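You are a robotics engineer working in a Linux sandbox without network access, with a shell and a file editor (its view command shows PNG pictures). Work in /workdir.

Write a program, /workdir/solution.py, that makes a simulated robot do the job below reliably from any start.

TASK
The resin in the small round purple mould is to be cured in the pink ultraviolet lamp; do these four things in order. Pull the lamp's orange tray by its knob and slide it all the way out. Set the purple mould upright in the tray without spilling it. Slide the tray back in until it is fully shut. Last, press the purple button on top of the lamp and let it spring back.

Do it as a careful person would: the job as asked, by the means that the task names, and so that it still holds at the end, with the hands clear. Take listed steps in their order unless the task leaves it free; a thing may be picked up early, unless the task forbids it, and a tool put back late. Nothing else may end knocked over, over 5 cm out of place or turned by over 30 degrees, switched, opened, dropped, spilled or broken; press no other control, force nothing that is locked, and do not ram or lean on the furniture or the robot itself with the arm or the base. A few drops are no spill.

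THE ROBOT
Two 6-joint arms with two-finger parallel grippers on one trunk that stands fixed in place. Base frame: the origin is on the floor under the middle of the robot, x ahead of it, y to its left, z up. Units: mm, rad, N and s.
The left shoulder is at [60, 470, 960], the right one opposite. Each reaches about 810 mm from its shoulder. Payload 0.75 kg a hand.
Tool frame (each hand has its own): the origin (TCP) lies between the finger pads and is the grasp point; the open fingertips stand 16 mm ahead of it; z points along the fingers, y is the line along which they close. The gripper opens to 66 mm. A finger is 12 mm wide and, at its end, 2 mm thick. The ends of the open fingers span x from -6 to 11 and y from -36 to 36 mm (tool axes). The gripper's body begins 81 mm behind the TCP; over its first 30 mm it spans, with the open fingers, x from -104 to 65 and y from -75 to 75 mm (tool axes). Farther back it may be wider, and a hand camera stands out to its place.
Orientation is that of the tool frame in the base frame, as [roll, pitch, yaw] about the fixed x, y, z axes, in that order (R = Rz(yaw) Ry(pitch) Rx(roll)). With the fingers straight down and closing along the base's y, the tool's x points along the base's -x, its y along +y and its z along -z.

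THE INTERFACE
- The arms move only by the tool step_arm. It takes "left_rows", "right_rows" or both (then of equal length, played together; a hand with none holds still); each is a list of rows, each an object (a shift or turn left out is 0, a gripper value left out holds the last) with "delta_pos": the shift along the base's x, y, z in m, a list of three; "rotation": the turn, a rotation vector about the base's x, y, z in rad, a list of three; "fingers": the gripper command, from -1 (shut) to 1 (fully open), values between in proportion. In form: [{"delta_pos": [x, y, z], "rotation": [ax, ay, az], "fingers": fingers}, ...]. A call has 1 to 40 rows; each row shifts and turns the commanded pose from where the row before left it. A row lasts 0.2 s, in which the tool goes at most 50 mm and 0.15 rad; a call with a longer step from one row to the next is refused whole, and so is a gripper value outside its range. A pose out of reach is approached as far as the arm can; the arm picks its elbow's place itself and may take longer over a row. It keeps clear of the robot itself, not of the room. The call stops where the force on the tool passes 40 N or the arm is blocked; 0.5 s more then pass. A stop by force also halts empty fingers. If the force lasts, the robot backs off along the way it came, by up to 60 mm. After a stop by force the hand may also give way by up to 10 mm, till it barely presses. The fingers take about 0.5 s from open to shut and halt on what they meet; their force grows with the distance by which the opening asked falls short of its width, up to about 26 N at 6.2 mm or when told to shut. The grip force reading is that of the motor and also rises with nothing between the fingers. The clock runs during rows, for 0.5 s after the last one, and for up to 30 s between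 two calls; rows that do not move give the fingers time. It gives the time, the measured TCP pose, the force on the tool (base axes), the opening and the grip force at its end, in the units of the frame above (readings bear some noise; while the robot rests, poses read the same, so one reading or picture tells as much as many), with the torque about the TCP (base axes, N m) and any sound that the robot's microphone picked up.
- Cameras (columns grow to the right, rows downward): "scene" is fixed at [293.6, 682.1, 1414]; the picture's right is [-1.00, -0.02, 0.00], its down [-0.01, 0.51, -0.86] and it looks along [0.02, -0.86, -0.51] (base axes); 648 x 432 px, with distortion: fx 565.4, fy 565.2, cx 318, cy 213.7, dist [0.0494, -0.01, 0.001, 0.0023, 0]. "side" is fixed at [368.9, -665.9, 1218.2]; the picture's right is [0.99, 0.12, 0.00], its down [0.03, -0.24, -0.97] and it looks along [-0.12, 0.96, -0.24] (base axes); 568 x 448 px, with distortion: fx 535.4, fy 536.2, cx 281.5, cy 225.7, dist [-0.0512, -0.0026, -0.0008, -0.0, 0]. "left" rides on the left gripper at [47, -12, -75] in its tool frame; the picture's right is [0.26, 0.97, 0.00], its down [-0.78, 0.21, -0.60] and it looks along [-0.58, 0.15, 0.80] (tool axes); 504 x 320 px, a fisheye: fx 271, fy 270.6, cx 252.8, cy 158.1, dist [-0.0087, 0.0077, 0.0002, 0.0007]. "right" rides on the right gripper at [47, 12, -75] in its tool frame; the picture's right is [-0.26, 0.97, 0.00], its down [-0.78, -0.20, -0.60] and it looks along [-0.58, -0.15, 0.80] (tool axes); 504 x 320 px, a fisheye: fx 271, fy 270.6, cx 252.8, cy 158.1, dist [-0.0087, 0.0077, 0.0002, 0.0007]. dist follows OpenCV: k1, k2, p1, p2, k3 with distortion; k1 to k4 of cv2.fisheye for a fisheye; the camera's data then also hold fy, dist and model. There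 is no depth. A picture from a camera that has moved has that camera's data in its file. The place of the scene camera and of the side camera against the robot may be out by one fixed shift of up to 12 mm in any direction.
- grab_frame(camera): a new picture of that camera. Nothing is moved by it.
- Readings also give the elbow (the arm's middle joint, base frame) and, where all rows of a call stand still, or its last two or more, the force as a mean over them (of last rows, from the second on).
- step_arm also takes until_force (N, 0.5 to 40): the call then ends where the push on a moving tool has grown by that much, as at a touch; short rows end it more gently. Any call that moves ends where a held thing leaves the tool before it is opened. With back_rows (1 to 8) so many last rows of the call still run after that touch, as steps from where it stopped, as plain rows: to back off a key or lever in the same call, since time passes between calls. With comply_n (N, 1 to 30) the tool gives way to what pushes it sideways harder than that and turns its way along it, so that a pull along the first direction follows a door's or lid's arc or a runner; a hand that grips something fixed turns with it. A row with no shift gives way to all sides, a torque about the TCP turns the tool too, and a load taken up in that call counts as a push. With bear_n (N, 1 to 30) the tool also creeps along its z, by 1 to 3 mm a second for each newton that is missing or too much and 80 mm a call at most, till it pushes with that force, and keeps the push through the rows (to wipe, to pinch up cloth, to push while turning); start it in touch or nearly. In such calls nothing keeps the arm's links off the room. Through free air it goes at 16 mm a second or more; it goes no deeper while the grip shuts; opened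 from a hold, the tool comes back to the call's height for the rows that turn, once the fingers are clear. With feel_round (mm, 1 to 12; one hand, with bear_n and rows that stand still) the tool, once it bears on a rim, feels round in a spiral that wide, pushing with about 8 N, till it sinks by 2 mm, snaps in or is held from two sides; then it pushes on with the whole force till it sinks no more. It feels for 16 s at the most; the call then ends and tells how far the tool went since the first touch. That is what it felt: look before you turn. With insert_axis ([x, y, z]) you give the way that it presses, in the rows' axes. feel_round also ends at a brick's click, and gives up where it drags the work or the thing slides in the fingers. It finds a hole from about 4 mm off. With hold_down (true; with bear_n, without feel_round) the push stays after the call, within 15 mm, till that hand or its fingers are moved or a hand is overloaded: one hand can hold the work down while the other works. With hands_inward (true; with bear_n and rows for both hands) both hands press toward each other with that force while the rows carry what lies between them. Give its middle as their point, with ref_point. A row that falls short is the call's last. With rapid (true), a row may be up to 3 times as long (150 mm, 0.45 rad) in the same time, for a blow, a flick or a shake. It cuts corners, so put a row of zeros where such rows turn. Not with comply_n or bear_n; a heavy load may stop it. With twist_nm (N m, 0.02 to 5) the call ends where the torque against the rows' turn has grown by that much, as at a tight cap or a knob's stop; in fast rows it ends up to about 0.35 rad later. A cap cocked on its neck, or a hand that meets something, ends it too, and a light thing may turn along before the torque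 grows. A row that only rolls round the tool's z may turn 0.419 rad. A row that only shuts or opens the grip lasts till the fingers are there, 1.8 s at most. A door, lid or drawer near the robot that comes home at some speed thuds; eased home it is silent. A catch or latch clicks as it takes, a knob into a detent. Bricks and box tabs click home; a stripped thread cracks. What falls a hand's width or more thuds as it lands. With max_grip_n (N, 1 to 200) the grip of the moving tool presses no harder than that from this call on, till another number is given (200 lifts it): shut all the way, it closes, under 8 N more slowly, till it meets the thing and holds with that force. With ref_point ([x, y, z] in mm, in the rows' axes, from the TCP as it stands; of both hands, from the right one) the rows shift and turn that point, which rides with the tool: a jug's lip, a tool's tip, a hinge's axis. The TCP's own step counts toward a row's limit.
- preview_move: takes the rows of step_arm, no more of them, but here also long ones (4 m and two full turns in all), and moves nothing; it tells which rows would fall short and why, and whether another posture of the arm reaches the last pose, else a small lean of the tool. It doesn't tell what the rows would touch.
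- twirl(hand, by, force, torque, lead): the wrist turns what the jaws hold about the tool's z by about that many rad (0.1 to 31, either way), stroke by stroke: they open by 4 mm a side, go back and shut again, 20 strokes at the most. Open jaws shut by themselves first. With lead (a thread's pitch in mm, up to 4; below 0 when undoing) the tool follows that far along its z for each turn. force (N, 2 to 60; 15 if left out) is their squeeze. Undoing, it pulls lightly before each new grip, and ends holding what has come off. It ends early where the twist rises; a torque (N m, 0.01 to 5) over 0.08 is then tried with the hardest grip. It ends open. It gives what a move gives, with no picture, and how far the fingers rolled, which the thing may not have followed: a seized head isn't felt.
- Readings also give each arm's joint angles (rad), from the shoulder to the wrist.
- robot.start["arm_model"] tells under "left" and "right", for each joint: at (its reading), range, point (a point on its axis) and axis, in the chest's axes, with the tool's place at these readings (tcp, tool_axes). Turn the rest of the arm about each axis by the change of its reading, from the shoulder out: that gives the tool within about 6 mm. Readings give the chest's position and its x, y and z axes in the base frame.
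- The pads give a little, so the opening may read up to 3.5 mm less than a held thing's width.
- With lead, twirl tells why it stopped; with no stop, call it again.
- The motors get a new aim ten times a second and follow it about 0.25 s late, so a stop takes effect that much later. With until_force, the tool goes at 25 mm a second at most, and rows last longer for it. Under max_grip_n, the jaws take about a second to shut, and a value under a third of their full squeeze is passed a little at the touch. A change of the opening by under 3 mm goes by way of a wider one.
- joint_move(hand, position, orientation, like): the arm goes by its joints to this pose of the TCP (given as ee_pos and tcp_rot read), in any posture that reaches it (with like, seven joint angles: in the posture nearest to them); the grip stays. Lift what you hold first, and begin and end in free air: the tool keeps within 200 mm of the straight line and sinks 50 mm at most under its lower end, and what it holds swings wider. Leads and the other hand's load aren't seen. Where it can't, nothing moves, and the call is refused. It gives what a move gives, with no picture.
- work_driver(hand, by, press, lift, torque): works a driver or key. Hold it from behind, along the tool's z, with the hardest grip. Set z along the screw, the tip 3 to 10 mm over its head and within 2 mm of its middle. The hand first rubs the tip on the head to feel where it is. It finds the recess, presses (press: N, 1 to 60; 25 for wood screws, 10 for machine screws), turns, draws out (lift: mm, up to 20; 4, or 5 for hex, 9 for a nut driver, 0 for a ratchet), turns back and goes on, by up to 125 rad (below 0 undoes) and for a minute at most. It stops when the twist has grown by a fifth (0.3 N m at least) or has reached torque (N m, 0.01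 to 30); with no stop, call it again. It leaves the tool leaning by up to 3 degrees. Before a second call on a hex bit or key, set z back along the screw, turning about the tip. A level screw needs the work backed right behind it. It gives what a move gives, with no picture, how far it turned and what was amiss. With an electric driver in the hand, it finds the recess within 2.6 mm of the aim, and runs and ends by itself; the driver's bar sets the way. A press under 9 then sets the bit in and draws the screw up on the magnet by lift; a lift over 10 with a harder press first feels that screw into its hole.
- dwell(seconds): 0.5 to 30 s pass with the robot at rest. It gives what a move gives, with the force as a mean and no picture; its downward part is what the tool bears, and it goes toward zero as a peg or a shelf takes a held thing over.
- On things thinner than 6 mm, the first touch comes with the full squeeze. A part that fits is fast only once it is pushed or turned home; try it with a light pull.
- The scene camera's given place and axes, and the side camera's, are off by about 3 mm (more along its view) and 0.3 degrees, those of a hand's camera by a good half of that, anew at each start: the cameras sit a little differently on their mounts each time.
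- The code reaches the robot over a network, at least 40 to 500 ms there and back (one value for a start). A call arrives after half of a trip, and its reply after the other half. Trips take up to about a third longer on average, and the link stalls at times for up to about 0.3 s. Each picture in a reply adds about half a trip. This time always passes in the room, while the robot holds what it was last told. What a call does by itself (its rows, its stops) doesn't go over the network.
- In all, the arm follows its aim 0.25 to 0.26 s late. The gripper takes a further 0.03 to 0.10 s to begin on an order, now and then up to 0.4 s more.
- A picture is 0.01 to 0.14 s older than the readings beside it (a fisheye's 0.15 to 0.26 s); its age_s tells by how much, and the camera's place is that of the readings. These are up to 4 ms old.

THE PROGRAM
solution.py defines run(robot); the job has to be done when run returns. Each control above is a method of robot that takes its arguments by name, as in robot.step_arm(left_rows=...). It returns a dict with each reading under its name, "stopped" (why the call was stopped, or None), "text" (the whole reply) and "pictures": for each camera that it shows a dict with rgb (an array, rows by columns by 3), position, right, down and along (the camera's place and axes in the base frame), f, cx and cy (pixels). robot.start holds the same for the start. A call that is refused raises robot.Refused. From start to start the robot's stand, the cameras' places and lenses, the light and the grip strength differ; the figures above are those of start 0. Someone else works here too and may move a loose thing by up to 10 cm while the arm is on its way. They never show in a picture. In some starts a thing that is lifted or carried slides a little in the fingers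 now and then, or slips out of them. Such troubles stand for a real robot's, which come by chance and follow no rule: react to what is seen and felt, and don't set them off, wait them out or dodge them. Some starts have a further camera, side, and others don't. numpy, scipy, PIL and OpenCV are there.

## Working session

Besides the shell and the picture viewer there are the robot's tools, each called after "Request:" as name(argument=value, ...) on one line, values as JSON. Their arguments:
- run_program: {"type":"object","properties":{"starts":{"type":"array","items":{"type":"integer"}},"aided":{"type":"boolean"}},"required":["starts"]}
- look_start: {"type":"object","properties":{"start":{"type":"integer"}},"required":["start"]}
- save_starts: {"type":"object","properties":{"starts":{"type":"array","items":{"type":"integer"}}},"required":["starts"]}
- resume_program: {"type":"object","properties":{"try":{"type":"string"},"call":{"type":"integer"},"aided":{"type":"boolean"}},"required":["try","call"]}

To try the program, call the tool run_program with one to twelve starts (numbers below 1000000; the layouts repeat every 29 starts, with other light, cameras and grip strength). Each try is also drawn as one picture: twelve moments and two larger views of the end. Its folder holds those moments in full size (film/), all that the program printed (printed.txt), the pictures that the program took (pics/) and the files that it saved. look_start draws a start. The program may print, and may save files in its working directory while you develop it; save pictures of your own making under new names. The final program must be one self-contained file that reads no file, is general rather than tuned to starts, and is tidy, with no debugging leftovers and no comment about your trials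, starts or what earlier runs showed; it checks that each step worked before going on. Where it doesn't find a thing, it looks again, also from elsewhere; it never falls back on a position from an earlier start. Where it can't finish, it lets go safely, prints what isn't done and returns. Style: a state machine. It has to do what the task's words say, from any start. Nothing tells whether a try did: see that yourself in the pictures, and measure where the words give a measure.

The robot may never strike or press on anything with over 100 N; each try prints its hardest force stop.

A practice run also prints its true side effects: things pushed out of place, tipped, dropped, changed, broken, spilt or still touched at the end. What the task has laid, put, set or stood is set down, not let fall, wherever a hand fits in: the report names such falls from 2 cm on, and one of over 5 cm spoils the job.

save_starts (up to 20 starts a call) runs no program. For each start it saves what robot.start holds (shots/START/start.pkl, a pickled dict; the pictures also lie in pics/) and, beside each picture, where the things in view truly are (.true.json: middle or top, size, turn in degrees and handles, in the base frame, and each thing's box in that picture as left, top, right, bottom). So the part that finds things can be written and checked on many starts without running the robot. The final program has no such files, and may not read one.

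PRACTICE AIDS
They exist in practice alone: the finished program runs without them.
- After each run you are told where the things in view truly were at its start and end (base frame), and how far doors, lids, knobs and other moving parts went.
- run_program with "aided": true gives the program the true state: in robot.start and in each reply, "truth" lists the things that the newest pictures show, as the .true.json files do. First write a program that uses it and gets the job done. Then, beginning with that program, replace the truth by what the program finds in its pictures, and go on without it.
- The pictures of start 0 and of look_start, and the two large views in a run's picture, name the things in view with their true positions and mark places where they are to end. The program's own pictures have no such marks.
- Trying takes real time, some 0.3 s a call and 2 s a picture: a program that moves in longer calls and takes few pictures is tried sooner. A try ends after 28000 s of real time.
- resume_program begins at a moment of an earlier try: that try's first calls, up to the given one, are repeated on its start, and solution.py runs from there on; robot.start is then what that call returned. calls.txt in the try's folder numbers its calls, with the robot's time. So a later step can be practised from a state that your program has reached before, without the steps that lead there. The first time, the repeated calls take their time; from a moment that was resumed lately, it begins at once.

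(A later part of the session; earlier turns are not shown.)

```bash
cd /workdir; cat dev/p1_head.py dev/p2_vision.py
```

```text
"""Cure the purple mould in the ultraviolet lamp.

A state machine pulls the lamp's tray out, sets the mould in it, shuts the tray
and presses the button.  Things are found by fitting their known shapes to
colour outlines in the pictures.  A fit in a hand camera's picture also shows
how far that hand truly leans from its reading, so every fine move is aimed by
the camera of the hand that makes it.

Units are mm, degrees and N.  The lamp's own frame has its origin on the bench
under the middle of its front, x into the lamp, y to the left and z up.
"""
import itertools
from collections import Counter
from contextlib import suppress
from dataclasses import dataclass, replace
from enum import Enum, auto
from functools import cached_property

import cv2
import numpy as np
from scipy.spatial.transform import Rotation

UP = np.array([0.0, 0.0, 1.0])


class Trouble(Exception):
    """A step did not work."""


# ------------------------------------------------------------------ geometry

def unit(v):
    return v / (np.linalg.norm(v, axis=-1, keepdims=True) + 1e-12)


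def turn(vector):
    """The rotation matrix of a rotation vector in degrees."""
    return cv2.Rodrigues(np.radians(np.asarray(vector, float)))[0]


def turn_vector(matrix):
    return Rotation.from_matrix(matrix).as_rotvec(degrees=True)


def attitude(heading, lean, flipped=False):
    """Tool axes for fingers that point down, lean towards a heading and close level.

    The hand camera is under the leaning hand, or over it if the hand is flipped.
    """
    down = np.diag([1.0, -1.0, -1.0] if flipped else [-1.0, 1.0, -1.0])
    return turn(heading * UP) @ turn([0, -lean, 0]) @ down


def box(xs, ys, zs):
    return np.array(list(itertools.product(xs, ys, zs)), float)


def lathe(profile):
    """Points of a round body about z, from its (radius, height) profile."""
    a = np.linspace(0, 2 * np.pi, 36, endpoint=False)
    return np.vstack([np.c_[r * np.cos(a), r * np.sin(a), np.full(a.size, z)] for r, z in profile])


# -------------------------------------------------------------------- shapes

TRAVEL = 110.0
TRAY_FLOOR = 18.0
TRAY_LIP = 28.0
TRAY_HALF_WIDTH = 80.0
KNOB = np.array([-22.0, 0.0, 40.0])
KNOB_WIDTH = 22.0
BUTTON = np.array([35.0, -60.0, 101.5])
BUTTON_STROKE = 3.0
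MOULD_RADIUS = 27.0
MOULD_HEIGHT = 18.0

PANEL_SHAPE = box([-6, -1.5], [-85.5, 85.5], [14.2, 67.7])
KNOB_SHAPE = KNOB + lathe([(7, -6), (9.8, -4.8), (10.9, -2), (10.9, 2), (9.8, 4.8), (7, 6)])[:, [2, 0, 1]]
BUTTON_SHAPE = BUTTON + lathe([(8.3, -6.5), (8.7, -5), (8.7, -2), (7.2, -0.3)])
MOULD_SHAPE = lathe([(MOULD_RADIUS - 1, 0), (MOULD_RADIUS, 1),
                     (MOULD_RADIUS, MOULD_HEIGHT - 1), (MOULD_RADIUS - 1, MOULD_HEIGHT)])


@dataclass(frozen=True)
class Lamp:
    """Where the lamp stands and how far its tray is out."""
    origin: np.ndarray
    yaw: float
    out: float

    @property
    def axes(self):
        return turn(self.yaw * UP)

    def to_base(self, points):
        return np.asarray(points, float) @ self.axes.T + self.origin

    def to_own(self, points):
        return (np.asarray(points, float) - self.origin) @ self.axes

    def on_tray(self, points):
        return self.to_base(np.asarray(points, float) - [self.out, 0, 0])

    def at_end(self, out):
        """The same lamp with its panel where it is and its tray taken to be at this end of its travel."""
        return Lamp(self.to_base([out - self.out, 0, 0]), self.yaw, out)

    def shapes(self):
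        return {"panel": self.on_tray(PANEL_SHAPE), "knob": self.on_tray(KNOB_SHAPE),
                "button": self.to_base(BUTTON_SHAPE)}


# -------------------------------------------------------------------- vision

class Picture:
    """One camera picture, sorted into colours, with the camera's geometry.

    pivot is the point about which the camera may be turned off its reading,
    skew the best guess of that turn and slack how unsure the guess is.
    """

    def __init__(self, shot, pivot=None, skew=(0, 0, 0), slack=0.3):
        self.position = np.array(shot["position"], float)
        self.pivot = self.position if pivot is None else pivot
        self.skew, self.slack = np.array(skew, float), slack
        u, _, vt = np.linalg.svd(np.array([shot["right"], shot["down"], shot["along"]], float).T)
        self.axes = u @ vt
        self.focal = float(shot["f"])
        self.matrix = np.array([[self.focal, 0, shot["cx"]],
                                [0, shot.get("fy", self.focal), shot["cy"]], [0, 0, 1]], float)
        self.lens = cv2.fisheye if shot.get("model") == "fisheye" else cv2
        self.distortion = np.array(shot.get("dist", np.zeros(4)), float)

        rgb = np.asarray(shot["rgb"], np.float32)
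        self.light = (rgb / 255) ** 2.2
        soft = cv2.GaussianBlur(rgb, (0, 0), 0.8) + 6
        red, blue = np.log(soft[..., 0] / soft[..., 1]), np.log(soft[..., 2] / soft[..., 1])
        lit = soft.max(axis=2) > 62
        # Wood, walls and greys share one level of magenta, which sets the white balance.
        magenta = red + 0.6 * blue
        plain = lit & (blue < -0.2) & (red < 0.36) & (soft[..., 1] > 90)
        if plain.mean() > 0.01:
            magenta -= np.median(magenta[plain])
        self.dark = ~lit
        self.pale = lit & (blue > -0.17) & (blue < 0.15) & (red < 0.35)
        self.masks = {"panel": lit & (red > 0.36) & (blue < -0.15) & (magenta > 0.1),
                      "knob": self.pale & (magenta > 0.03),
                      "button": lit & (blue > 0.27) & (magenta > 0.35) & (red < 0.55),
                      "mould": (soft[..., 2] > 36) & (blue > 0.04) & (magenta > 0.17) & (red < 0.45)}

    def place(self, skew=None):
        """The camera's position and axes once it is turned by skew."""
        rotation = turn(self.skew if skew is None else skew)
        return self.pivot + rotation @ (self.position - self.pivot), rotation @ self.axes

    def local(self, points, skew=None):
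        position, axes = self.place(skew)
        return (points - position) @ axes

    def rays(self, pixels):
        """Unit rays through pixels, in the camera's axes."""
        flat = self.lens.undistortPoints(np.array(pixels, float).reshape(-1, 1, 2),
                                         self.matrix, self.distortion).reshape(-1, 2)
        return unit(np.c_[flat, np.ones(len(flat))])

    def sight_line(self, pixel):
        position, axes = self.place()
        return position, axes @ self.rays(pixel)[0]

    def sample(self, mask, points, skew=None):
        """The mask's value at each point's pixel; False outside the picture."""
        local = self.local(points.reshape(-1, 3), skew)
        pixels = self.lens.projectPoints(local.reshape(-1, 1, 3), np.zeros(3), np.zeros(3),
                                         self.matrix, self.distortion)[0].reshape(-1, 2)
        u, v = np.clip(np.round(pixels), -1, mask.shape[::-1]).astype(int).T
        ahead = unit(local)[:, 2] > 0.5
        return (np.pad(mask, 1)[v + 1, u + 1] & ahead).reshape(points.shape[:-1])

    def blobs(self, colour, smallest=15):
        """Each patch of a colour as (mask, middle pixel), the largest first."""
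        count, labels, stats, middles = cv2.connectedComponentsWithStats(self.masks[colour].astype(np.uint8))
        order = sorted(range(1, count), key=lambda i: -stats[i, cv2.CC_STAT_AREA])
        return [(labels == i, middles[i]) for i in order[:25] if stats[i, cv2.CC_STAT_AREA] >= smallest]

    def outline(self, mask):
        """Rays through a mask's rim, found to a fraction of a pixel.

        Stretches along the picture's border or the black robot are left out.
        """
        mask = mask.astype(np.uint8)
        contours = cv2.findContours(mask, cv2.RETR_EXTERNAL, cv2.CHAIN_APPROX_NONE)[0]
        rim = np.vstack(contours).reshape(-1, 2) if contours else np.zeros((0, 2), int)
        rim = rim[((rim > 3) & (rim < np.array(mask.shape[::-1]) - 4)).all(axis=1)]
        if len(rim) == 0:
            return np.zeros((0, 3))
        rim = rim[::len(rim) // 400 + 1]
        rows, columns = np.gradient(cv2.GaussianBlur(mask.astype(np.float32), (0, 0), 1.5))
        normals = -unit(np.c_[columns[rim[:, 1], rim[:, 0]], rows[rim[:, 1], rim[:, 0]]])
        rim = rim + 0.5 * normals
        steps = np.arange(-3, 3.1, 0.5)
        for _ in range(2):
            grid = (rim[:, None] + steps[:, None] * normals[:, None]).astype(np.float32)
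            profile = cv2.remap(self.light, grid, None, cv2.INTER_LINEAR, borderMode=cv2.BORDER_REPLICATE)
            inside, outside = profile[:, :2].mean(1, keepdims=True), profile[:, -2:].mean(1, keepdims=True)
            # Weigh by hue rather than brightness, so that a shadow's edge isn't taken for the thing's.
            contrast = inside - outside
            weights = contrast - 0.95 * unit(outside) * (contrast * unit(outside)).sum(2, keepdims=True)
            share = ((profile - outside) * weights).sum(2) / ((contrast * weights).sum(2) + 1e-9)
            rim = rim + normals * (np.clip(share, 0, 1).mean(1, keepdims=True) - 0.5) * 0.5 * steps.size
        rim = rim[outside[:, 0].max(axis=1) > (65 / 255) ** 2.2]
        return self.rays(rim) if len(rim) else np.zeros((0, 3))

    def misses(self, shape, rays, skew=None):
        """By how many pixels each ray passes outside a convex shape's silhouette."""
        corners = unit(self.local(shape, skew))
        middle = unit(corners.mean(axis=0))
        across = unit(np.cross(middle, [0.0, 1.0, 0.0]))
        flat = corners @ np.c_[across, np.cross(middle, across)] / (corners @ middle)[:, None]
        hull = corners[cv2.convexHull(np.float32(flat * 1000), returnPoints=False)[:, 0]]
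        sides = unit(np.cross(hull, np.roll(hull, -1, axis=0)))
        sides *= -np.sign(sides @ middle)[:, None]
        return (rays @ sides.T).max(axis=1) * self.focal

    def outline_near(self, colour, shape, gate, skew=None):
        """The outline of the patches that lie about where a shape is expected and are not too large for it."""
        local = self.local(shape, skew)
        span = np.linalg.norm(np.ptp(shape, axis=0)) / np.linalg.norm(local.mean(axis=0)) * self.focal
        mask = np.zeros(self.dark.shape, bool)
        for blob, middle in self.blobs(colour, min(max(0.004 * span ** 2, 12), 80)):
            if blob.sum() < span ** 2 and self.misses(shape, self.rays(middle), skew)[0] < gate:
                mask |= blob
        return self.outline(mask)


def fit(picture, shapes_of, outlines, start, prior, slack, scales):
    """Robust least squares of shapes on outlines.

    The last three values are the camera's skew and the rest go to shapes_of.
    Returns the values and, for each shape, which outline points they explain.
    """
    def misses(values):
        shapes = shapes_of(values[:-3])
        return [picture.misses(shapes[name], rays, values[-3:]) for name, rays in outlines.items()]

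    values, stiffness = np.array(start, float), 4.0 / np.asarray(slack, float) ** 2
    for scale in scales:
        now = np.concatenate(misses(values))
        slopes = np.array([(np.concatenate(misses(values + step)) - now) / 0.02
                           for step in 0.02 * np.eye(values.size)])
        weighted = slopes / (1 + (now / scale) ** 2) ** (1 if scale > 2 else 2)
        values -= np.linalg.solve(weighted @ slopes.T + np.diag(stiffness),
                                  weighted @ now + stiffness * (values - prior))
    return values, {name: np.abs(miss) < 1.5 for name, miss in zip(outlines, misses(values))}


ROUGH = (30, 20, 12, 8, 5, 3, 3)
FINE = (12, 8, 5, 3, 3, 2, 1.5, 1.2, 1.2, 1.2)


@dataclass(frozen=True)
class Sighting:
    """What a fit found, the camera's skew and the names of the parts that it saw."""
    thing: object
    skew: np.ndarray
    parts: frozenset


def fit_lamp(picture, guess, yaw_slack, out_slack):
    """Refines a guess of the lamp on the panel, the knob and the button; None if they don't match."""
    def lamp_of(values):
        return Lamp(values[:3], values[3], values[4])

    prior = values = np.r_[guess.origin, guess.yaw, guess.out, picture.skew]
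    slack = np.r_[30, 30, 30, yaw_slack, out_slack, [picture.slack] * 3]
    for names, gate, scales in ((("panel", "button"), 40, ROUGH), (("panel", "button", "knob"), 12, FINE)):
        shapes = lamp_of(values).shapes()
        outlines = {name: picture.outline_near(name, shapes[name], gate, values[-3:]) for name in names}
        outlines = {name: rays for name, rays in outlines.items() if len(rays) >= 8}
        if not outlines:
            return None
        values, hits = fit(picture, lambda v: lamp_of(v).shapes(), outlines, values, prior, slack, scales)
    parts = frozenset(name for name, hit in hits.items() if hit.mean() > 0.5)
    if not parts or np.linalg.norm(values[-3:]) > 12:
        return None
    return Sighting(lamp_of(values), values[-3:], parts)


def search_lamp(picture):
    """Looks for the lamp anywhere in a picture: a purple button on a pale lid, behind an orange panel."""
    panel = box([-4], np.linspace(-80, 80, 9), [32, 48, 63])
    lid = box([15, 75, 135], [-85, -30, 30, 85], [95])
    yaws, outs = np.arange(-45, 46, 7.5), np.arange(0, TRAVEL + 1, 10)
    best_score, best = 0, None
    for _, middle in picture.blobs("button")[:8]:
        position, line = picture.sight_line(middle)
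        ranges = np.geomspace(150, 1800, 70)
        buttons = position + ranges[:, None] * line
        for yaw in yaws:
            axes = turn(yaw * UP)
            origins = buttons - axes @ BUTTON
            lids = origins[:, None] + lid @ axes.T
            for i in np.flatnonzero(picture.sample(picture.pale | picture.dark, lids).mean(axis=1) > 0.7):
                points = origins[i] + (panel - outs[:, None, None] * [1, 0, 0]) @ axes.T
                orange = picture.sample(picture.masks["panel"], points).mean(axis=1)
                hidden = picture.sample(picture.dark, points).mean(axis=1)
                scores = np.where(orange > 0.35, (2 * orange + hidden - 1) / ranges[i], 0)
                if scores.max() > best_score:
                    best_score, best = scores.max(), Lamp(origins[i], yaw, outs[scores.argmax()])
    seen = best and fit_lamp(picture, best, 20, 30)
    return seen if seen and {"panel", "button"} <= seen.parts else None


def fit_mould(picture, blob, guess, slack=40):
    """Fits the upright mould to a purple patch; the sighting holds the middle of its foot."""
    rays = picture.outline(blob)
    if len(rays) < 25:
        return None
    prior = np.r_[guess, picture.skew]
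    values, hits = fit(picture, lambda foot: {"mould": MOULD_SHAPE + foot}, {"mould": rays}, prior, prior,
                       np.r_[[slack] * 3, [picture.slack] * 3], ROUGH + FINE[-4:])
    explained = rays[hits["mould"]]
    if len(explained) < 0.55 * len(rays):
        return None
    # Only an outline that goes well round the mould tells its distance.
    middle = unit(picture.local(values[:3] + UP * MOULD_HEIGHT / 2, values[-3:]))
    if np.linalg.norm(unit(explained - middle).mean(axis=0)) > 0.75:
        return None
    return Sighting(values[:3], values[-3:], frozenset(hits))


def search_mould(picture):
    """Everything in a picture that looks like the mould, each at the distance that its size gives."""
    sightings = []
    for blob, middle in picture.blobs("mould", 120):
        # The mould is a duller purple than buttons and caps.
        if picture.masks["button"][blob].mean() > 0.6:
            continue
        position, line = picture.sight_line(middle)
        radius = cv2.minEnclosingCircle(cv2.findNonZero(blob.astype(np.uint8)))[1]
        guess = position + line * MOULD_RADIUS * picture.focal / radius - UP * MOULD_HEIGHT / 2
        sightings.append(fit_mould(picture, blob, guess))
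    return [seen for seen in sightings if seen]


def consensus(points, radius):
    """The median of the largest cluster of points."""
    points = np.array(points)
    near = np.linalg.norm(points - points[:, None], axis=2) < radius
    return np.median(points[near[near.sum(axis=1).argmax()]], axis=0)


def find_things(pictures, level=None):
    """The lamp and the mould's foot on which the pictures agree best; None for what none of them shows.

    A far view tells a thing's direction better than its distance, so each
    sighting is slid along its line of sight to the bench's level: the one given,
    or else the one that most sightings share.
    """
    lamps = [(picture, search_lamp(picture)) for picture in pictures]
    lamps = [(picture, seen.thing) for picture, seen in lamps if seen]
    moulds = [(picture, seen.thing) for picture in pictures for seen in search_mould(picture)]
    if not lamps:
        return None, None
    if level is None:
        level = consensus([lamp.origin[2:] for _, lamp in lamps] + [foot[2:] for _, foot in moulds], 30)[0]

    def slid(picture, point, height):
        line = point + height * UP - picture.position
        return point + line * (level - point[2]) / line[2]

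    picture, lamp = min(lamps, key=lambda found: abs(found[1].origin[2] - level) + 5 * found[0].slack)
    lamp = replace(lamp, origin=slid(picture, lamp.origin, TRAY_LIP))
    feet = [slid(picture, foot, 0) for picture, foot in moulds if abs(foot[2] - level) < 40]
    return lamp, consensus(feet, 45) if feet else None
```

```bash
cd /workdir; cat dev/p3_arm.py dev/p4_plan.py
```

```text
# ----------------------------------------------------------------------- arm

ROW_TIME = 0.2
FULL_OPENING = 66.0
# Friction holds the shoulder until its command is this far ahead, either way.
SHOULDER_PLAY = 1.05


def row(move):
    """A step_arm row from a shift in mm and a turn in degrees."""
    return {"delta_pos": (move[:3] / 1000).tolist(), "rotation": np.radians(move[3:]).tolist()}


STILL = row(np.zeros(6))


class Arm:
    """One arm, with its readings and the skew that its own camera has measured."""

    def __init__(self, robot, name):
        self.robot, self.name = robot, name
        self.side = 1 if name == "left" else -1
        self.model = robot.start["arm_model"][name]
        points = np.array(self.model["point"], float)
        self.shoulder = points[1] + robot.start["chest position"]
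        self.span = np.linalg.norm(points[3] - points[1]) + np.linalg.norm(points[5] - points[3])
        self.hand_length = np.linalg.norm(self.model["tcp"] - points[5])
        self.skew, self.slack = np.zeros(3), 4.0
        self.shoulder_lead = 0.0
        self.flipped = False
        self.held_width = 0.0
        self.read(robot.start)

    def read(self, reply):
        self.position = np.array(reply[self.name + "_ee_pos"], float)
        self.read_axes = Rotation.from_euler("xyz", reply[self.name + "_tcp_rot"]).as_matrix()
        self.angles = np.array(reply[self.name + "_joint angles"], float)
        self.width = reply[self.name + "_grip_width"]

    @property
    def axes(self):
        return turn(self.skew) @ self.read_axes

    def jacobian(self):
        """The tool's shift and turn for one degree of each joint, as columns."""
        rotation, offset, points, axes = np.eye(3), np.zeros(3), [], []
        for point, axis, change in zip(self.model["point"], self.model["axis"], self.angles - self.model["at"]):
            if any(axis):
                points.append(rotation @ point + offset)
                axes.append(rotation @ axis)
                rotation = rotation @ turn(np.degrees(change) * np.array(axis))
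                offset = points[-1] - rotation @ point
        levers = rotation @ self.model["tcp"] + offset - np.array(points)
        return np.c_[np.radians(np.cross(axes, levers)), axes].T

    def spare_reach(self, position, axes):
        """How much farther the wrist could go from the shoulder without the arm locking straight."""
        wrist = position - self.hand_length * turn(-self.skew) @ axes[:, 2]
        return self.span - 5 - np.linalg.norm(wrist - self.shoulder)

    def can_flip(self, position, heading):
        """A flipped wrist has roll to spare only while the hand heads outward of its arm."""
        x, y, _ = position - self.shoulder
        return self.side * (heading - np.degrees(np.arctan2(y, x))) > 12

    def inward(self, position):
        return unit((self.shoulder - position) * [1, 1, 0])

    def look(self):
        shot = self.robot.grab_frame(camera=self.name)["pictures"][self.name]
        return Picture(shot, self.position, self.skew, self.slack)

    def play(self, rows, **options):
        reply = self.robot.step_arm(**{self.name + "_rows": rows}, **options)
        self.read(reply)
        return reply

    def take_up(self, move):
        """Rows that bring the shoulder's command to where the joint is about to follow this move."""
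        jacobian = self.jacobian()
        swing = np.linalg.solve(jacobian, move)[1]
        change = np.sign(swing) * SHOULDER_PLAY - self.shoulder_lead
        if abs(swing) < 0.08 or abs(change) < 0.2:
            return []
        self.shoulder_lead += change
        return [row(jacobian[:, 1] * change / 2)] * 2

    def step(self, shift, rotation=(0, 0, 0), speed=200):
        """One move with a soft start and end; returns whether a click was heard."""
        move = np.r_[shift, rotation]
        seconds = max(np.linalg.norm(shift) / speed, np.linalg.norm(rotation) / 40)
        count = min(int(np.pi / 2 * seconds / ROW_TIME) + 1, 37)
        shares = np.diff(1 - np.cos(np.linspace(0, np.pi, count + 1))) / 2
        reply = self.play(self.take_up(move) + [row(share * move) for share in shares] + [STILL])
        swing = np.linalg.solve(self.jacobian(), move)[1]
        self.shoulder_lead = np.clip(self.shoulder_lead + swing, -SHOULDER_PLAY, SHOULDER_PLAY)
        if self.width < self.held_width - 8:
            self.held_width = 0.0
            raise Trouble(f"the {self.name} hand has lost its hold")
        if "stretched" in reply["text"]:
            self.play([row(np.r_[20 * self.inward(self.position), 0, 0, 0])])
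        elif reply["stopped"]:
            self.shoulder_lead = 0.0
        return "click" in reply["text"]

    def go(self, position, axes, speed=200, within=35):
        """Moves to a pose, and again for what the joints lag, until the hand is near enough.

        Friction alone can trip the force stop of a far-stretched arm, so a move is judged by where it ends.
        """
        for _ in range(4):
            rotation = turn_vector(axes @ self.axes.T)
            self.step(position - self.position, rotation * (np.linalg.norm(rotation) > 1.5), speed)
            miss = np.linalg.norm(position - self.position)
            if miss < within:
                return
        if miss > within + 10:
            raise Trouble(f"the {self.name} hand stays {miss:.0f} mm short")

    def stand_off(self, point, axes, distance, speed=200, within=8):
        """Goes to so far behind a point along the fingers, or nearer the shoulder if that would stretch the arm."""
        position = point - distance * axes[:, 2]
        lacking = min(distance / 3, 35) - self.spare_reach(position, axes)
        self.go(position + max(lacking, 0) * self.inward(position), axes, speed, within)

    def back_off(self, distance):
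        self.stand_off(self.position, self.axes, distance, speed=100, within=25)

    def glide(self, position, axes, speed, within):
        """Follows a straight line closely, in short stretches."""
        start, start_axes = self.position, self.axes
        rotation = turn_vector(axes @ start_axes.T)
        count = int(max(np.linalg.norm(position - start) / 25, np.linalg.norm(rotation) / 12)) + 1
        for share in np.linspace(0, 1, count + 1)[1:]:
            self.go(start + share * (position - start), turn(share * rotation) @ start_axes, speed,
                    within if share == 1 else 6)

    def flip(self, flipped):
        """Rolls the hand half a turn, the way that its wrist has room for."""
        if flipped != self.flipped:
            roll = self.read_axes[:, 2] * self.side * (180 if flipped else -180)
            self.play([row(np.r_[0, 0, 0, roll / 22])] * 22)
            self.flipped = flipped

    def set_fingers(self, opening, force=200):
        self.held_width = 0.0
        self.play([{"fingers": 2 * opening / FULL_OPENING - 1}] + [STILL] * 4, max_grip_n=force)

    def clasp(self, name, width, force=200):
        """Shuts the fingers on a thing of known width; from then on every move checks that they keep it."""
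        self.set_fingers(0, force)
        if abs(self.width - width) > 6:
            raise Trouble(f"the fingers shut to {self.width:.0f} mm, not on the {name}")
        self.held_width = self.width


# ------------------------------------------------------------------ planning

GRASP_POINT = np.array([0.0, 0.0, 8.0])
GRASP_HEIGHT = 13.0
RELEASE_OPENING = 62.0
SKIM = 12.0
OVER_LIP = TRAY_LIP + 12
GATE = 155.0
RAMP_END = 122.0
AMPLE_ROOM = 14.0
ENOUGH_ROOM = 3.0
LEAST_ROOM = -4.0


def edges(corners):
    """Points along the edges of a body whose eight corners are ordered like a box's."""
    pairs = [(corners[i], corners[i ^ bit]) for i in range(8) for bit in (1, 2, 4) if i & bit]
    return np.vstack([np.linspace(a, b, int(np.linalg.norm(a - b) / 7) + 2) for a, b in pairs])


def gripper_points():
    """Points all over the gripper that holds the mould, in tool axes."""
    inner = RELEASE_OPENING / 2
    sections = [box([-width, width], [inner, inner + thickness], [z])
                for z, width, thickness in ((16, 7, 2), (-38, 25, 26), (-50, 28, 26), (-77, 20, 26))]
    finger = np.vstack([edges(np.vstack(pair)) for pair in zip(sections, sections[1:])])
    rail = box([-21, 21], [-75, 75], [-77, -100])
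    camera = box([35, 65], [-26, 26], [-68, -95])
    mount = box([-104, -55], [-22, 22], [-92, -135])
    return np.unique(np.vstack([finger, finger * [1, -1, 1], edges(rail), edges(camera), edges(mount)]), axis=0)


GRIPPER = gripper_points()
FINGERTIPS = box([-5, 6], [0], [16])


def clearance(lamp, points):
    """The least distance of points from the lamp; below zero inside it."""
    out = lamp.out
    boxes = np.array([[[0, -100, 0], [150, 100, 95]],
                      [BUTTON - [9, 9, 7], BUTTON + [9, 9, 0]],
                      [[-out - 6, -86, 14], [-out - 1.5, 86, 68]],
                      [[-out - 28, -11, 29], [-out - 6, 11, 51]],
                      [[-out, -83, 14], [0, -TRAY_HALF_WIDTH, TRAY_LIP]],
                      [[-out, TRAY_HALF_WIDTH, 14], [0, 83, TRAY_LIP]]])
    own = lamp.to_own(points)[:, None]
    gaps = np.maximum(boxes[:, 0] - own, own - boxes[:, 1])
    return (np.linalg.norm(np.maximum(gaps, 0), axis=2) + np.minimum(gaps.max(axis=2), 0)).min()


def grasp_position(foot, axes):
    return foot + GRASP_HEIGHT * UP - axes @ GRASP_POINT


def over_tray(own, out, margin=0.0):
    """Whether a point in the lamp's frame lies over the tray's floor."""
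    return abs(own[1]) < TRAY_HALF_WIDTH - margin and margin - out < own[0] < 128 - out - margin


@dataclass(frozen=True)
class Carry:
    """A way to carry the mould: the hand keeps its lean and may turn about the vertical.

    Headings, start and goal, which are places of the mould's foot, are in the lamp's frame.
    """
    arm: Arm
    lamp: Lamp
    lean: float
    first_heading: float
    last_heading: float
    start: np.ndarray
    goal: np.ndarray

    def axes(self, heading):
        return attitude(self.lamp.yaw + heading, self.lean, flipped=True)

    def route(self):
        """Places of the mould's foot with the hand's headings: low over the bench, in over the tray's side."""
        first, last, side = self.first_heading, self.last_heading, np.sign(self.start[1])
        x, y, _ = self.goal
        route = [(self.start + SKIM * UP, first)]
        if over_tray(self.goal, self.lamp.out) and not over_tray(self.start, self.lamp.out):
            if abs(self.start[1]) < GATE:
                route.append(([self.start[0], side * GATE, SKIM], first))
            route += [([x, side * GATE, SKIM], (first + last) / 2), ([x, side * RAMP_END, OVER_LIP], last),
                      ([x, y + side * 4, OVER_LIP], last)]
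        else:
            route.append((self.goal + SKIM * UP, last))
        return [(np.array(place, float), heading) for place, heading in route]

    def room_at(self, stations):
        """The least margin, to the lamp or to the end of the arm's reach, at these stations."""
        room = np.inf
        for place, heading in stations:
            axes = self.axes(heading)
            position = grasp_position(self.lamp.to_base(place), axes)
            if not self.arm.can_flip(position, self.lamp.yaw + heading):
                return -np.inf
            room = min(room, self.arm.spare_reach(position, axes) / 2.5,
                       clearance(self.lamp, position + GRIPPER @ axes.T))
        return room

    @cached_property
    def room(self):
        stations = [(self.start, self.first_heading), *self.route(), (self.goal, self.last_heading)]
        halves = [((a + b) / 2, (g + h) / 2) for (a, g), (b, h) in zip(stations, stations[1:])]
        return self.room_at(stations + halves)


def plan_carry(arms, favourite, lamp, start, goals):
    """The carry to one of the goals that leaves most room; a near tie goes to the favourite arm."""
    def merit(carry, room):
        twist = abs(carry.first_heading) + abs(carry.last_heading) + carry.lean
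        return min(room, AMPLE_ROOM) - 0.02 * twist + 2 * (carry.arm is favourite)

    def merit_at_goal(carry):
        return merit(carry, carry.room_at([(carry.goal + rise * UP, carry.last_heading) for rise in (0, 20)]))

    def merit_in_all(carry):
        return merit(carry, carry.room) + 0.2 * min(carry.room_at([(carry.start, carry.first_heading)]), 24)

    options = []
    for arm, lean in itertools.product(arms, range(10, 41, 5)):
        ending = max((Carry(arm, lamp, lean, heading, heading, start, goal)
                      for heading in range(-20, 21, 5) for goal in goals), key=merit_at_goal)
        options += [replace(ending, first_heading=heading) for heading in range(-60, 61, 10)]
    return max(options, key=merit_in_all)


def tray_goals(side):
    return [np.array([x, side * y, TRAY_FLOOR]) for x in range(-59, -40, 3) for y in (20, 37)]


def waiting_place(side):
    """A place on the bench that is beside the tray's way and within reach of both arms."""
    return np.array([-TRAVEL, side * (GATE + 15), 0.0])


def plan_press(arms, lamp):
    """The arm and flipped tool axes that reach the button with the least lean that leaves reach to spare."""
    point = lamp.to_base(BUTTON + 30 * UP)
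    options = [(arm, attitude(lamp.yaw + heading, lean, flipped=True))
               for lean in range(25, 46, 5) for heading in (0, -10, 10, -20, 20, -30, 30)
               for arm in arms if arm.can_flip(point, lamp.yaw + heading)]
    return max(options, key=lambda option: min(option[0].spare_reach(point, option[1]), 45))
```

```bash
cd /workdir; cat dev/p5_job.py; cat dev/rec.py
```

```text
# ------------------------------------------------------------- state machine

KNOB_LEAN = 35
KNOB_GRIP = KNOB + [-3, 0, 3]
OVERTRAVEL = 5.0
MOST_VISITS = 12


class State(Enum):
    SURVEY = auto()
    OPEN_TRAY = auto()
    PLAN = auto()
    PICK = auto()
    CARRY = auto()
    SET_DOWN = auto()
    SHUT_TRAY = auto()
    PRESS = auto()
    DONE = auto()


# The job's steps in their order, each under the state with which it begins.
STEPS = {State.OPEN_TRAY: "pull the tray out", State.PLAN: "set the mould in the tray",
         State.SHUT_TRAY: "shut the tray", State.PRESS: "press the button"}


class Job:
    """Each state is the method of the same name; it returns the next state or raises Trouble."""

    def __init__(self, robot):
        self.robot = robot
        self.arms = [Arm(robot, "left"), Arm(robot, "right")]
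        self.done = set()
        self.lamp = self.mould = self.way = None
        # The arm whose camera measured the lamp last, and the bench's level as it saw it.
        self.viewer = self.level = None
        # The middle of the mould's foot in tool axes, while the hand holds it.
        self.held = None

    def run(self):
        state, visits = State.SURVEY, Counter()
        while state is not State.DONE and visits[state] < MOST_VISITS:
            visits[state] += 1
            try:
                state = getattr(self, state.name.lower())()
            except (Trouble, self.robot.Refused) as trouble:
                print(f"{state.name}: {trouble}")
                self.let_go()
                state = State.SURVEY
        self.let_go()
        left = [words for step, words in STEPS.items() if step not in self.done]
        print("Not done: " + "; ".join(left) if left else "All four steps are done.")

    def next_step(self):
        return next((step for step in STEPS if step not in self.done), State.DONE)

    def finish(self, step):
        self.done.add(step)
        return self.next_step()

    # States

    def survey(self):
        """Finds the lamp and the mould roughly, moving the hands for other views as long as need be."""
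        cameras = [name for name in self.robot.start["pictures"] if name not in ("left", "right")]
        self.viewer = None
        for across, heading in ((0, 0), (300, 60), (400, 60), (200, 35)):
            for arm in self.arms if across else ():
                arm.go(self.aside(arm, across), attitude(-heading * arm.side, 28))
            pictures = [Picture(self.robot.grab_frame(camera=name)["pictures"][name]) for name in cameras]
            lamp, mould = find_things(pictures + [arm.look() for arm in self.arms], self.level)
            self.lamp, self.mould = lamp or self.lamp, self.mould if mould is None else mould
            if lamp and (mould is not None or State.PLAN in self.done):
                break
        for arm in self.arms:
            self.park(arm)
        if self.lamp is None or self.mould is None:
            raise Trouble("the lamp or the mould is nowhere to be seen")
        return self.next_step()

    def open_tray(self):
        place = self.mould_place()
        if abs(place[1]) < RAMP_END and -TRAVEL - 60 < place[0] < -self.lamp.out:
            return State.PLAN
        self.slide_tray(TRAVEL)
        return self.finish(State.OPEN_TRAY)

    def plan(self):
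        """Chooses arm and way for the mould: into the tray if that can be done, else to a better place first."""
        start = self.mould_place()
        side = np.copysign(1, start[1])
        self.way = None
        if State.OPEN_TRAY in self.done:
            self.way = plan_carry(self.arms, self.viewer, self.lamp, start, tray_goals(side))
        if self.way is None or (self.way.room < ENOUGH_ROOM and start[2] == 0
                                and np.linalg.norm(start - waiting_place(side)) > 45):
            self.way = plan_carry(self.arms, self.viewer, self.lamp, start, [waiting_place(side)])
        if self.way.arm is self.viewer:
            return State.PICK
        self.use(self.way.arm)
        self.face_knob(160)
        self.face_knob(70)
        if self.lamp.out < TRAVEL - 5:
            self.done.discard(State.OPEN_TRAY)
        return self.next_step()

    def pick(self):
        """Comes up to the mould in stages, looking at each, and plans anew if it is not where it was thought."""
        arm = self.use(self.way.arm, flipped=True)
        axes = self.way.axes(self.way.first_heading)
        for distance, tolerance in ((120, 20), (75, 15), (40, 10), (0, 6)):
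            if distance:
                arm.stand_off(grasp_position(self.mould, axes), axes, distance, within=5 + distance / 20)
            else:
                arm.glide(grasp_position(self.mould, axes), axes, speed=60, within=2.5)
            shift = self.see_mould()
            if self.mould_in_tray() or shift > tolerance:
                arm.back_off(120 - distance)
                return self.finish(State.PLAN) if self.mould_in_tray() else State.PLAN
            if self.way.room < LEAST_ROOM:
                raise Trouble("there is no room to carry the mould")
        # Seen from this close, the mould's foot tells the level better than the lamp did.
        self.lamp = replace(self.lamp, origin=self.mould - self.lamp.axes @ self.mould_place())
        arm.clasp("mould", 2 * MOULD_RADIUS)
        self.held = (self.mould - arm.position) @ arm.axes * [1, 0, 1]
        self.see_held()
        return State.CARRY

    def carry(self):
        first_hold = self.held
        self.way = replace(self.way, start=self.mould_place())
        for place, heading in self.way.route():
            self.bring(place, self.way.axes(heading))
            self.see_held()
            if np.linalg.norm(self.held - first_hold) > 7:
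                raise Trouble("the mould has slid in the fingers")
        return State.SET_DOWN

    def set_down(self):
        self.put_down(self.way.goal)
        self.see_mould()
        return self.finish(State.PLAN) if self.mould_in_tray() else self.next_step()

    def shut_tray(self):
        self.slide_tray(0.0)
        return self.finish(State.SHUT_TRAY)

    def press(self):
        """Presses the button from above with shut fingertips until it clicks, and lifts off again."""
        arm, axes = plan_press(self.arms, self.lamp)
        if arm is not self.viewer:
            self.use(arm)
            self.face_knob(160)
            self.face_knob(70)
        if self.lamp.out > 5:
            self.done.discard(State.SHUT_TRAY)
            return self.next_step()
        self.use(arm, flipped=True)
        tips = FINGERTIPS @ axes.T
        tip = tips[tips[:, 2].argmin()]
        button = self.lamp.to_base(BUTTON)
        for distance in (60, 0):
            arm.stand_off(button - tip + 32 * UP, axes, distance, within=5)
            button = self.see_button(button)
        arm.set_fingers(0)
        arm.go(button - tip + 18 * UP, axes, speed=40, within=6)
        strokes = [button - tip - (BUTTON_STROKE + 13) * UP - arm.position, -10 * UP, -10 * UP]
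        clicked = any(arm.step(stroke, speed=20) for stroke in strokes)
        arm.step(55 * UP, speed=80)
        if not clicked:
            raise Trouble("the button did not click")
        return self.finish(State.PRESS)

    # Looking

    def see_lamp(self):
        """Measures the lamp with the working hand's camera; returns how far its knob is from where it was thought."""
        arm = self.arm
        picture = arm.look()
        seen = fit_lamp(picture, self.lamp, 1.5, 10)
        if not seen or not {"panel", "knob"} <= seen.parts:
            seen = search_lamp(picture)
        if not seen:
            raise Trouble(f"the {arm.name} hand does not see the lamp")
        lamp = seen.thing
        shift = np.linalg.norm(lamp.on_tray(KNOB) - self.lamp.on_tray(KNOB))
        self.lamp = lamp.at_end(0.0) if lamp.out < 2.5 else lamp.at_end(TRAVEL) if lamp.out > TRAVEL - 3 else lamp
        self.viewer, self.level = arm, lamp.origin[2]
        arm.skew, arm.slack = seen.skew, 1.5
        return shift

    def see_mould(self):
        """Measures the mould with the working hand's camera; returns how far it is from where it was thought."""
        feet = [seen.thing for seen in search_mould(self.arm.look())
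                if -25 < seen.thing[2] - self.level < TRAY_FLOOR + 25]
        if not feet:
            raise Trouble(f"the {self.arm.name} hand does not see the mould")
        before, self.mould = self.mould, min(feet, key=lambda foot: np.linalg.norm(foot - self.mould))
        return np.linalg.norm(self.mould - before)

    def see_held(self):
        """Measures where the mould sits between the fingers, if the picture shows enough of it."""
        arm = self.arm
        picture = arm.look()
        for blob, _ in picture.blobs("mould", 1000):
            seen = fit_mould(picture, blob, self.held_foot())
            if seen and np.linalg.norm(seen.thing - self.held_foot()) < 25:
                self.held = (seen.thing - arm.position) @ arm.axes
                return

    def see_button(self, expected):
        """The middle of the button's top, from its line of sight and the height that it is known to have."""
        picture = self.arm.look()
        for _, middle in picture.blobs("button", 100):
            position, line = picture.sight_line(middle)
            button = position + line * (expected[2] - position[2]) / line[2]
            if np.linalg.norm(button - expected) < 25:
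                return button
        raise Trouble("the button is not where it was")

    def mould_place(self):
        """Where the mould stands in the lamp's frame, on the tray's floor or on the bench."""
        x, y, _ = own = self.lamp.to_own(self.mould)
        return np.array([x, y, TRAY_FLOOR if over_tray(own, self.lamp.out) else 0.0])

    def mould_in_tray(self):
        own = self.lamp.to_own(self.mould)
        return over_tray(own, self.lamp.out, MOULD_RADIUS - 5) and abs(own[2] - TRAY_FLOOR) < 9

    def held_foot(self):
        return self.arm.position + self.arm.axes @ self.held

    # Moving

    def aside(self, arm, across):
        return np.array([230, arm.side * across, arm.shoulder[2] + 150])

    def park(self, arm):
        arm.go(self.aside(arm, 320), attitude(0, 15, arm.flipped))
        arm.flip(False)

    def use(self, arm, flipped=False):
        """Makes an arm the working one, with the other out of its way."""
        if arm is not self.arm or flipped != arm.flipped:
            self.park(self.arm)
        arm.flip(flipped)
        self.arm = arm
        return arm

    def face_knob(self, distance):
        """Looks at the lamp from so far before its knob; returns how far the knob is from where it was thought."""
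        self.arm.stand_off(self.lamp.on_tray(KNOB_GRIP), attitude(self.lamp.yaw, KNOB_LEAN), distance)
        return self.see_lamp()

    def slide_tray(self, out):
        """Takes the knob, slides the tray to an end of its travel, lets go and checks."""
        knob, axes = self.lamp.to_base(KNOB_GRIP), attitude(self.lamp.yaw, KNOB_LEAN)
        arm = self.use(max(self.arms, key=lambda a: min(a.spare_reach(knob, axes), 30)))
        self.face_knob(160)
        self.face_knob(110)
        if self.face_knob(45) > 12:
            raise Trouble("the lamp is not where it was")
        arm.glide(self.lamp.on_tray(KNOB_GRIP), attitude(self.lamp.yaw, KNOB_LEAN), speed=60, within=2.5)
        arm.clasp("knob", KNOB_WIDTH, force=20)
        way = self.lamp.axes[:, 0] * (-1 if out else 1)
        end = arm.position @ way + abs(out - self.lamp.out) + OVERTRAVEL
        # The last stretch goes slowly, so that the tray meets its stop without a jolt.
        for short, speed in ((60, 35), (18, 35), (0, 6), (0, 6)):
            ahead = end - short - arm.position @ way
            if ahead > 1.5:
                arm.step(way * ahead, speed=speed)
        arm.set_fingers(FULL_OPENING)
        self.lamp = replace(self.lamp, out=out)
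        arm.back_off(100)
        self.see_lamp()
        if self.lamp.out != out:
            raise Trouble(f"the tray is {self.lamp.out:.0f} mm out")

    def bring(self, place, axes, speed=60, within=3.5):
        """Brings the held mould's foot to a place in the lamp's frame."""
        self.arm.glide(self.lamp.to_base(place) - axes @ self.held, axes, speed, within)

    def put_down(self, place):
        """Lowers the held mould until it rests, opens the fingers and lifts them clear."""
        arm = self.arm
        self.bring(place + 7 * UP, arm.axes, speed=30, within=5)
        for _ in range(2):
            height = self.lamp.to_own(self.held_foot())[2] - place[2]
            if height > 3:
                arm.step(-(height + 4) * UP, speed=10)
        self.mould, self.held = self.held_foot(), None
        arm.set_fingers(RELEASE_OPENING)
        arm.glide(arm.position + 40 * unit(UP - arm.axes[:, 2]), arm.axes, speed=60, within=5)
        arm.back_off(60)
        arm.set_fingers(FULL_OPENING)

    def leave_mould(self):
        """Sets the held mould down at the nearest place where it can stand."""
        own = self.lamp.to_own(self.held_foot())
        if over_tray(own, self.lamp.out):
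            place = self.way.goal
        else:
            place = np.array([own[0], np.copysign(max(abs(own[1]), GATE), own[1]), 0.0])
        self.bring(np.r_[place[:2], own[2]], self.arm.axes)
        self.put_down(place)

    def let_go(self):
        """Leaves whatever the working hand has and takes the hand away, as far as that can be done."""
        arm, mishaps = self.arm, (Trouble, self.robot.Refused)
        with suppress(*mishaps):
            if self.held is not None and arm.held_width:
                self.leave_mould()
        with suppress(*mishaps):
            if self.held is not None:
                self.mould, self.held = self.held_foot(), None
                if not arm.held_width:
                    arm.step(30 * UP, speed=60)
            arm.set_fingers(FULL_OPENING)
            if arm.position[2] < arm.shoulder[2] + 80:
                arm.back_off(80)
        with suppress(*mishaps):
            self.park(arm)


def run(robot):
    Job(robot).run()


# ---- development recorder
import pickle as _pk, sys as _sys, traceback as _tb, builtins as _bi
np.set_printoptions(precision=1, suppress=True, linewidth=200)
_LOG = []
def _where():
    f = _sys._getframe(2); names = []
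    while f:
        if isinstance(f.f_locals.get("self"), Job) and f.f_code.co_name != "run": names.append(f.f_code.co_name)
        f = f.f_back
    return "/".join(names[::-1])
class _Rec:
    def __init__(s, r): s._r = r; s.start = r.start; s.Refused = r.Refused; s.n = 0; _LOG.append(dict(kind="start", reply=dict(r.start)))
    def __getattr__(s, name):
        def call(**k):
            s.n += 1
            e = dict(kind=name, args=k, where=_where(), n=s.n); _LOG.append(e)
            e["reply"] = dict(getattr(s._r, name)(**k)); return e["reply"]
        return call
def _spy(name):
    f = globals()[name]
    def g(picture, *a, **k):
        r = f(picture, *a, **k)
        _LOG.append(dict(kind=name, where=_where(), pos=picture.position, pivot=picture.pivot, skew=picture.skew, slack=picture.slack,
                         guess=[_plain(x) for x in a if not (isinstance(x, np.ndarray) and x.ndim == 2)], result=_plain(r)))
        return r
    globals()[name] = g
def _plain(r):
    if isinstance(r, Sighting): return dict(thing=_plain(r.thing), skew=r.skew, parts=set(r.parts))
    if isinstance(r, Lamp): return dict(origin=r.origin, yaw=r.yaw, out=r.out)
    return r
for _n in ("fit_lamp", "fit_mould"): _spy(_n)
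def print(*a):
    t = " ".join(map(str, a)); _LOG.append(dict(kind="print", text=t))
    if t.startswith(("Not", "!")) or t.split(":")[0] in State.__members__: _bi.print(t[:200])
_run = run
def run(robot):
    try: _run(_Rec(robot))
    except Exception: _bi.print(_tb.format_exc()[-900:])
    finally: _pk.dump(_LOG, open("log.pkl", "wb"))
_pc = plan_carry
def plan_carry(arms, fav, lamp, start, goals):
    c = _pc(arms, fav, lamp, start, goals)
    print("plan", c.arm.name, c.lean, c.first_heading, c.last_heading, start, c.goal, round(c.room, 1)); return c
def _after(name, what):
    f = getattr(Job, name)
    def g(self, *a, **k):
        r = f(self, *a, **k); print(*what(self, r)); return r
    setattr(Job, name, g)
_after("see_held", lambda j, r: ("held", j.held, j.arm.width))
_after("see_button", lambda j, r: ("button", r, r - j.lamp.to_base(BUTTON)))
_after("see_mould", lambda j, r: ("mould", j.lamp.to_own(j.mould), round(r, 1)))
```

```bash
cd /workdir; cat dev/show.py; cat dev/ov.py; cat runs/011_start20/printed.txt; ls runs/011_start20; python dev/show.py 11_20 pick,survey sp | head -80
```

```text
import sys,pickle,glob,numpy as np
np.set_printoptions(precision=1,suppress=True,linewidth=220,sign=' ')
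def folder(n):
    a,_,b=str(n).partition('_'); return glob.glob(f'/workdir/runs/{int(a):03d}_start{b or "*"}')[0]
def load(n): return pickle.load(open(folder(n)+'/log.pkl','rb'))
def f(v): return '('+','.join('%.1f'%x for x in np.ravel(v))+')'
if __name__=='__main__':
    L=load(sys.argv[1]); key=sys.argv[2] if len(sys.argv)>2 else ''; mode=sys.argv[3] if len(sys.argv)>3 else 'msp'
    for i,e in enumerate(L):
        k=e['kind']; w=e.get('where','')
        if k=='print':
            if 'p' in mode and (key=='' or any(x in lastw for x in key.split(','))): print('   >>',e['text'][:230].replace('\n',' '))
            continue
        lastw=w
        if k=='start' or not any(x in w for x in key.split(',')): continue
        if k=='step_arm' and 'm' in mode:
            h='left' if 'left_rows' in e['args'] else 'right'; rows=e['args'][h+'_rows']; r=e.get('reply')
            if not r: print(e['n'],w,'refused'); continue
            d=1000*sum(np.array(x.get('delta_pos',[0,0,0])) for x in rows)
            snd=[l for l in r['text'].split('\n') if not l.startswith(('left','right','chest','time'))]
            print(e['n'],w.split('/')[-1],h[0],'d',f(d),'p',f(r[h+'_ee_pos']),'F','%.0f,%.0f,%.0f'%tuple(r[h+'_contact_force']),'w',r[h+'_grip_width'],('STOP'+r['stopped'][14:17]+('' if 'as much as was asked' in r['stopped'] else r['stopped'][17:120])) if r['stopped'] else '',' '.join(x for x in snd if not x.startswith('stopped'))[:120])
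        elif k.startswith('fit') and 's' in mode and 'survey' not in w:
            r=e['result']
            if r is None: print('  ',i,w.split('/')[0],k,None)
            elif k=='fit_lamp': t=r['thing']; print('  ',i,w.split('/')[0],'lamp',f(t['origin']),'yaw %.1f out %.1f'%(t['yaw'],t['out']),'skew',f(r['skew']),''.join(p[0] for p in sorted(r['parts'])))
            else: print('  ',i,w.split('/')[0],'mould',f(r['thing']),'skew',f(r['skew']))
import sys,time,pickle; sys.path.insert(0,'/workdir')
exec(open('/workdir/dev/p1_head.py').read()+open('/workdir/dev/p2_vision.py').read())
np.set_printoptions(precision=1,suppress=True,linewidth=200)
def pix(p,loc): return p.lens.projectPoints(np.array(loc,float).reshape(-1,1,3),np.zeros(3),np.zeros(3),p.matrix,p.distortion)[0].reshape(-1,2)
def draw(p,shapes,skew=None,k=3,half=None,centre=None,label='',pts=True):
    im=cv2.resize((255*p.light**(1/2.2)).astype('u1'),None,fx=k,fy=k,interpolation=cv2.INTER_CUBIC)
    for name,S in shapes.items():
        c=unit(p.local(S,skew)); q=c[:,:2]/c[:,2:]; h=c[cv2.convexHull(np.float32(q*1000),returnPoints=False)[:,0]]
        q=np.concatenate([a*(1-np.linspace(0,1,12)[:,None])+b*np.linspace(0,1,12)[:,None] for a,b in zip(h,np.roll(h,-1,0))])
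        cv2.polylines(im,[np.int32(((pix(p,q)+.5)*k-.5)*16)],True,(0,255,0),1,cv2.LINE_AA,4)
        if pts and name in p.masks:
            r=p.outline_near(name,S,12,skew)
            if len(r):
                for u in pix(p,r): cv2.circle(im,tuple(np.int32((u+.5)*k)),1,(0,0,255),-1)
    if half:
        u=pix(p,p.local(centre,skew))[0]*k; im=cv2.getRectSubPix(im,(2*half*k,2*half*k),tuple(map(float,u)))
    cv2.putText(im,label,(5,20),0,.6,(255,255,0),2)
    return im
def sheet(ims,n,path='/tmp/a.png'):
    H=max(i.shape[0] for i in ims);W=max(i.shape[1] for i in ims)
    ims=[np.pad(i,((0,H-i.shape[0]),(0,W-i.shape[1]),(0,0))) for i in ims]
    while len(ims)%n: ims.append(ims[0]*0)
    cv2.imwrite(path,np.vstack([np.hstack(ims[j:j+n]) for j in range(0,len(ims),n)])[...,::-1])
sys.path.insert(0,'/workdir/dev')
from show import load as runlog, f as fmt
def looks(n):
    """(index, where, Picture, entries that followed) for each picture of a run"""
    L=runlog(n); out=[]; last=L[0]['reply']
    for i,e in enumerate(L):
        if e['kind']=='step_arm' and 'reply' in e: last=e['reply']
        if e['kind']=='grab_frame':
            c=e['args']['camera']; shot=e['reply']['pictures'][c]; fits=[]
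            for g in L[i+1:]:
                if g['kind'].startswith('fit'): fits.append(g)
                elif g['kind']!='print': break
            g=fits[0] if fits and 'survey' not in e['where'] else dict(skew=np.zeros(3),slack=4)
            p=Picture(shot,np.array(last[c+'_ee_pos']),g['skew'],g['slack']) if c in('left','right') else Picture(shot)
            p.n=e['n']; p.cam=c; p.last=last; p.truth={t['name']:t for t in e['reply'].get('truth',[])}
            out.append((e['n'],e['where'],p,fits))
    return out
def shown(n,where,p,fits,k=1,**kw):
    for g in fits[::-1] if fits and fits[0]['kind']=='fit_lamp' else fits:
        r=g['result']
        if r and 'survey' not in where: return draw(p,Lamp(**r['thing']).shapes() if g['kind']=='fit_lamp' else {'mould':MOULD_SHAPE+r['thing']},r['skew'],k,label=f'{n} {where[-28:]}',**kw)
    return draw(p,{},None,k,label=f'{n} {where[-28:]}',**kw)
PICK: the right hand does not see the mould
PICK: the right hand does not see the mould
calls.txt
film
film.png
log.pkl
pics
printed.txt
solution.py
   52 pick mould (410.0,-176.5,856.8) skew (-1.7,3.2,4.8)
   >> mould [-109.1 -195.5   -5.4] 10.3
   56 pick mould (407.6,-175.9,858.9) skew (-2.1,4.3,4.8)
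   >> mould [-111.5 -194.9   -3.2] 3.3
   60 pick mould (408.9,-175.6,861.5) skew (-2.0,2.3,4.9)
   61 pick mould (423.1,-169.1,775.4) skew (-1.0,3.0,4.8)
   >> mould [-110.2 -194.7   -0.7] 2.9
   67 pick fit_mould None
   68 pick mould (770.2,270.3,262.7) skew (-1.5,2.4,4.8)
   >> PICK: the right hand does not see the mould
   >> plan right 30 0 5 [-116.6 -207.7    0. ] [-41. -20.  18.] 9.4
   99 pick mould (410.7,-175.8,856.0) skew (-1.6,2.9,4.9)
   >> mould [-108.5 -195.    -6.2] 10.6
   103 pick mould (407.9,-177.0,859.3) skew (-2.3,4.1,4.9)
   >> mould [-111.4 -196.    -2.9] 4.5
   107 pick mould (409.1,-175.7,861.6) skew (-1.9,2.3,4.8)
   108 pick mould (422.7,-167.0,778.5) skew (-0.6,3.0,4.8)
   >> mould [-110.1 -194.8   -0.6] 2.9
   114 pick fit_mould None
   115 pick mould (750.3,250.8,287.1) skew (-1.5,2.4,4.8)
   >> PICK: the right hand does not see the mould
   >> plan right 30 0 5 [-116.8 -209.     0. ] [-41. -20.  18.] 9.4
   147 pick mould (410.4,-176.1,855.8) skew (-1.8,2.9,4.7)
   148 pick fit_mould None
   >> mould [-108.9 -195.3   -6.5] 11.0
   152 pick mould (407.7,-176.9,858.7) skew (-2.6,4.5,4.8)
   >> mould [-111.6 -196.1   -3.6] 4.0
   156 pick mould (409.2,-175.4,861.8) skew (-2.0,2.2,4.9)
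   157 pick mould (424.0,-169.4,776.8) skew (-1.3,2.5,4.7)
   >> mould [-110.1 -194.6   -0.5] 3.8
   163 pick mould (409.0,-175.1,861.8) skew (-1.5,2.5,4.8)
   164 pick fit_mould None
   165 pick mould (751.1,247.8,288.6) skew (-1.5,2.4,4.8)
   >> mould [-110.3 -194.3   -0.5] 0.4
   169 pick mould (409.9,-173.4,862.3) skew (-1.5,2.3,4.8)
   >> held [-7.4 -1.5 18.6] 52.2
```

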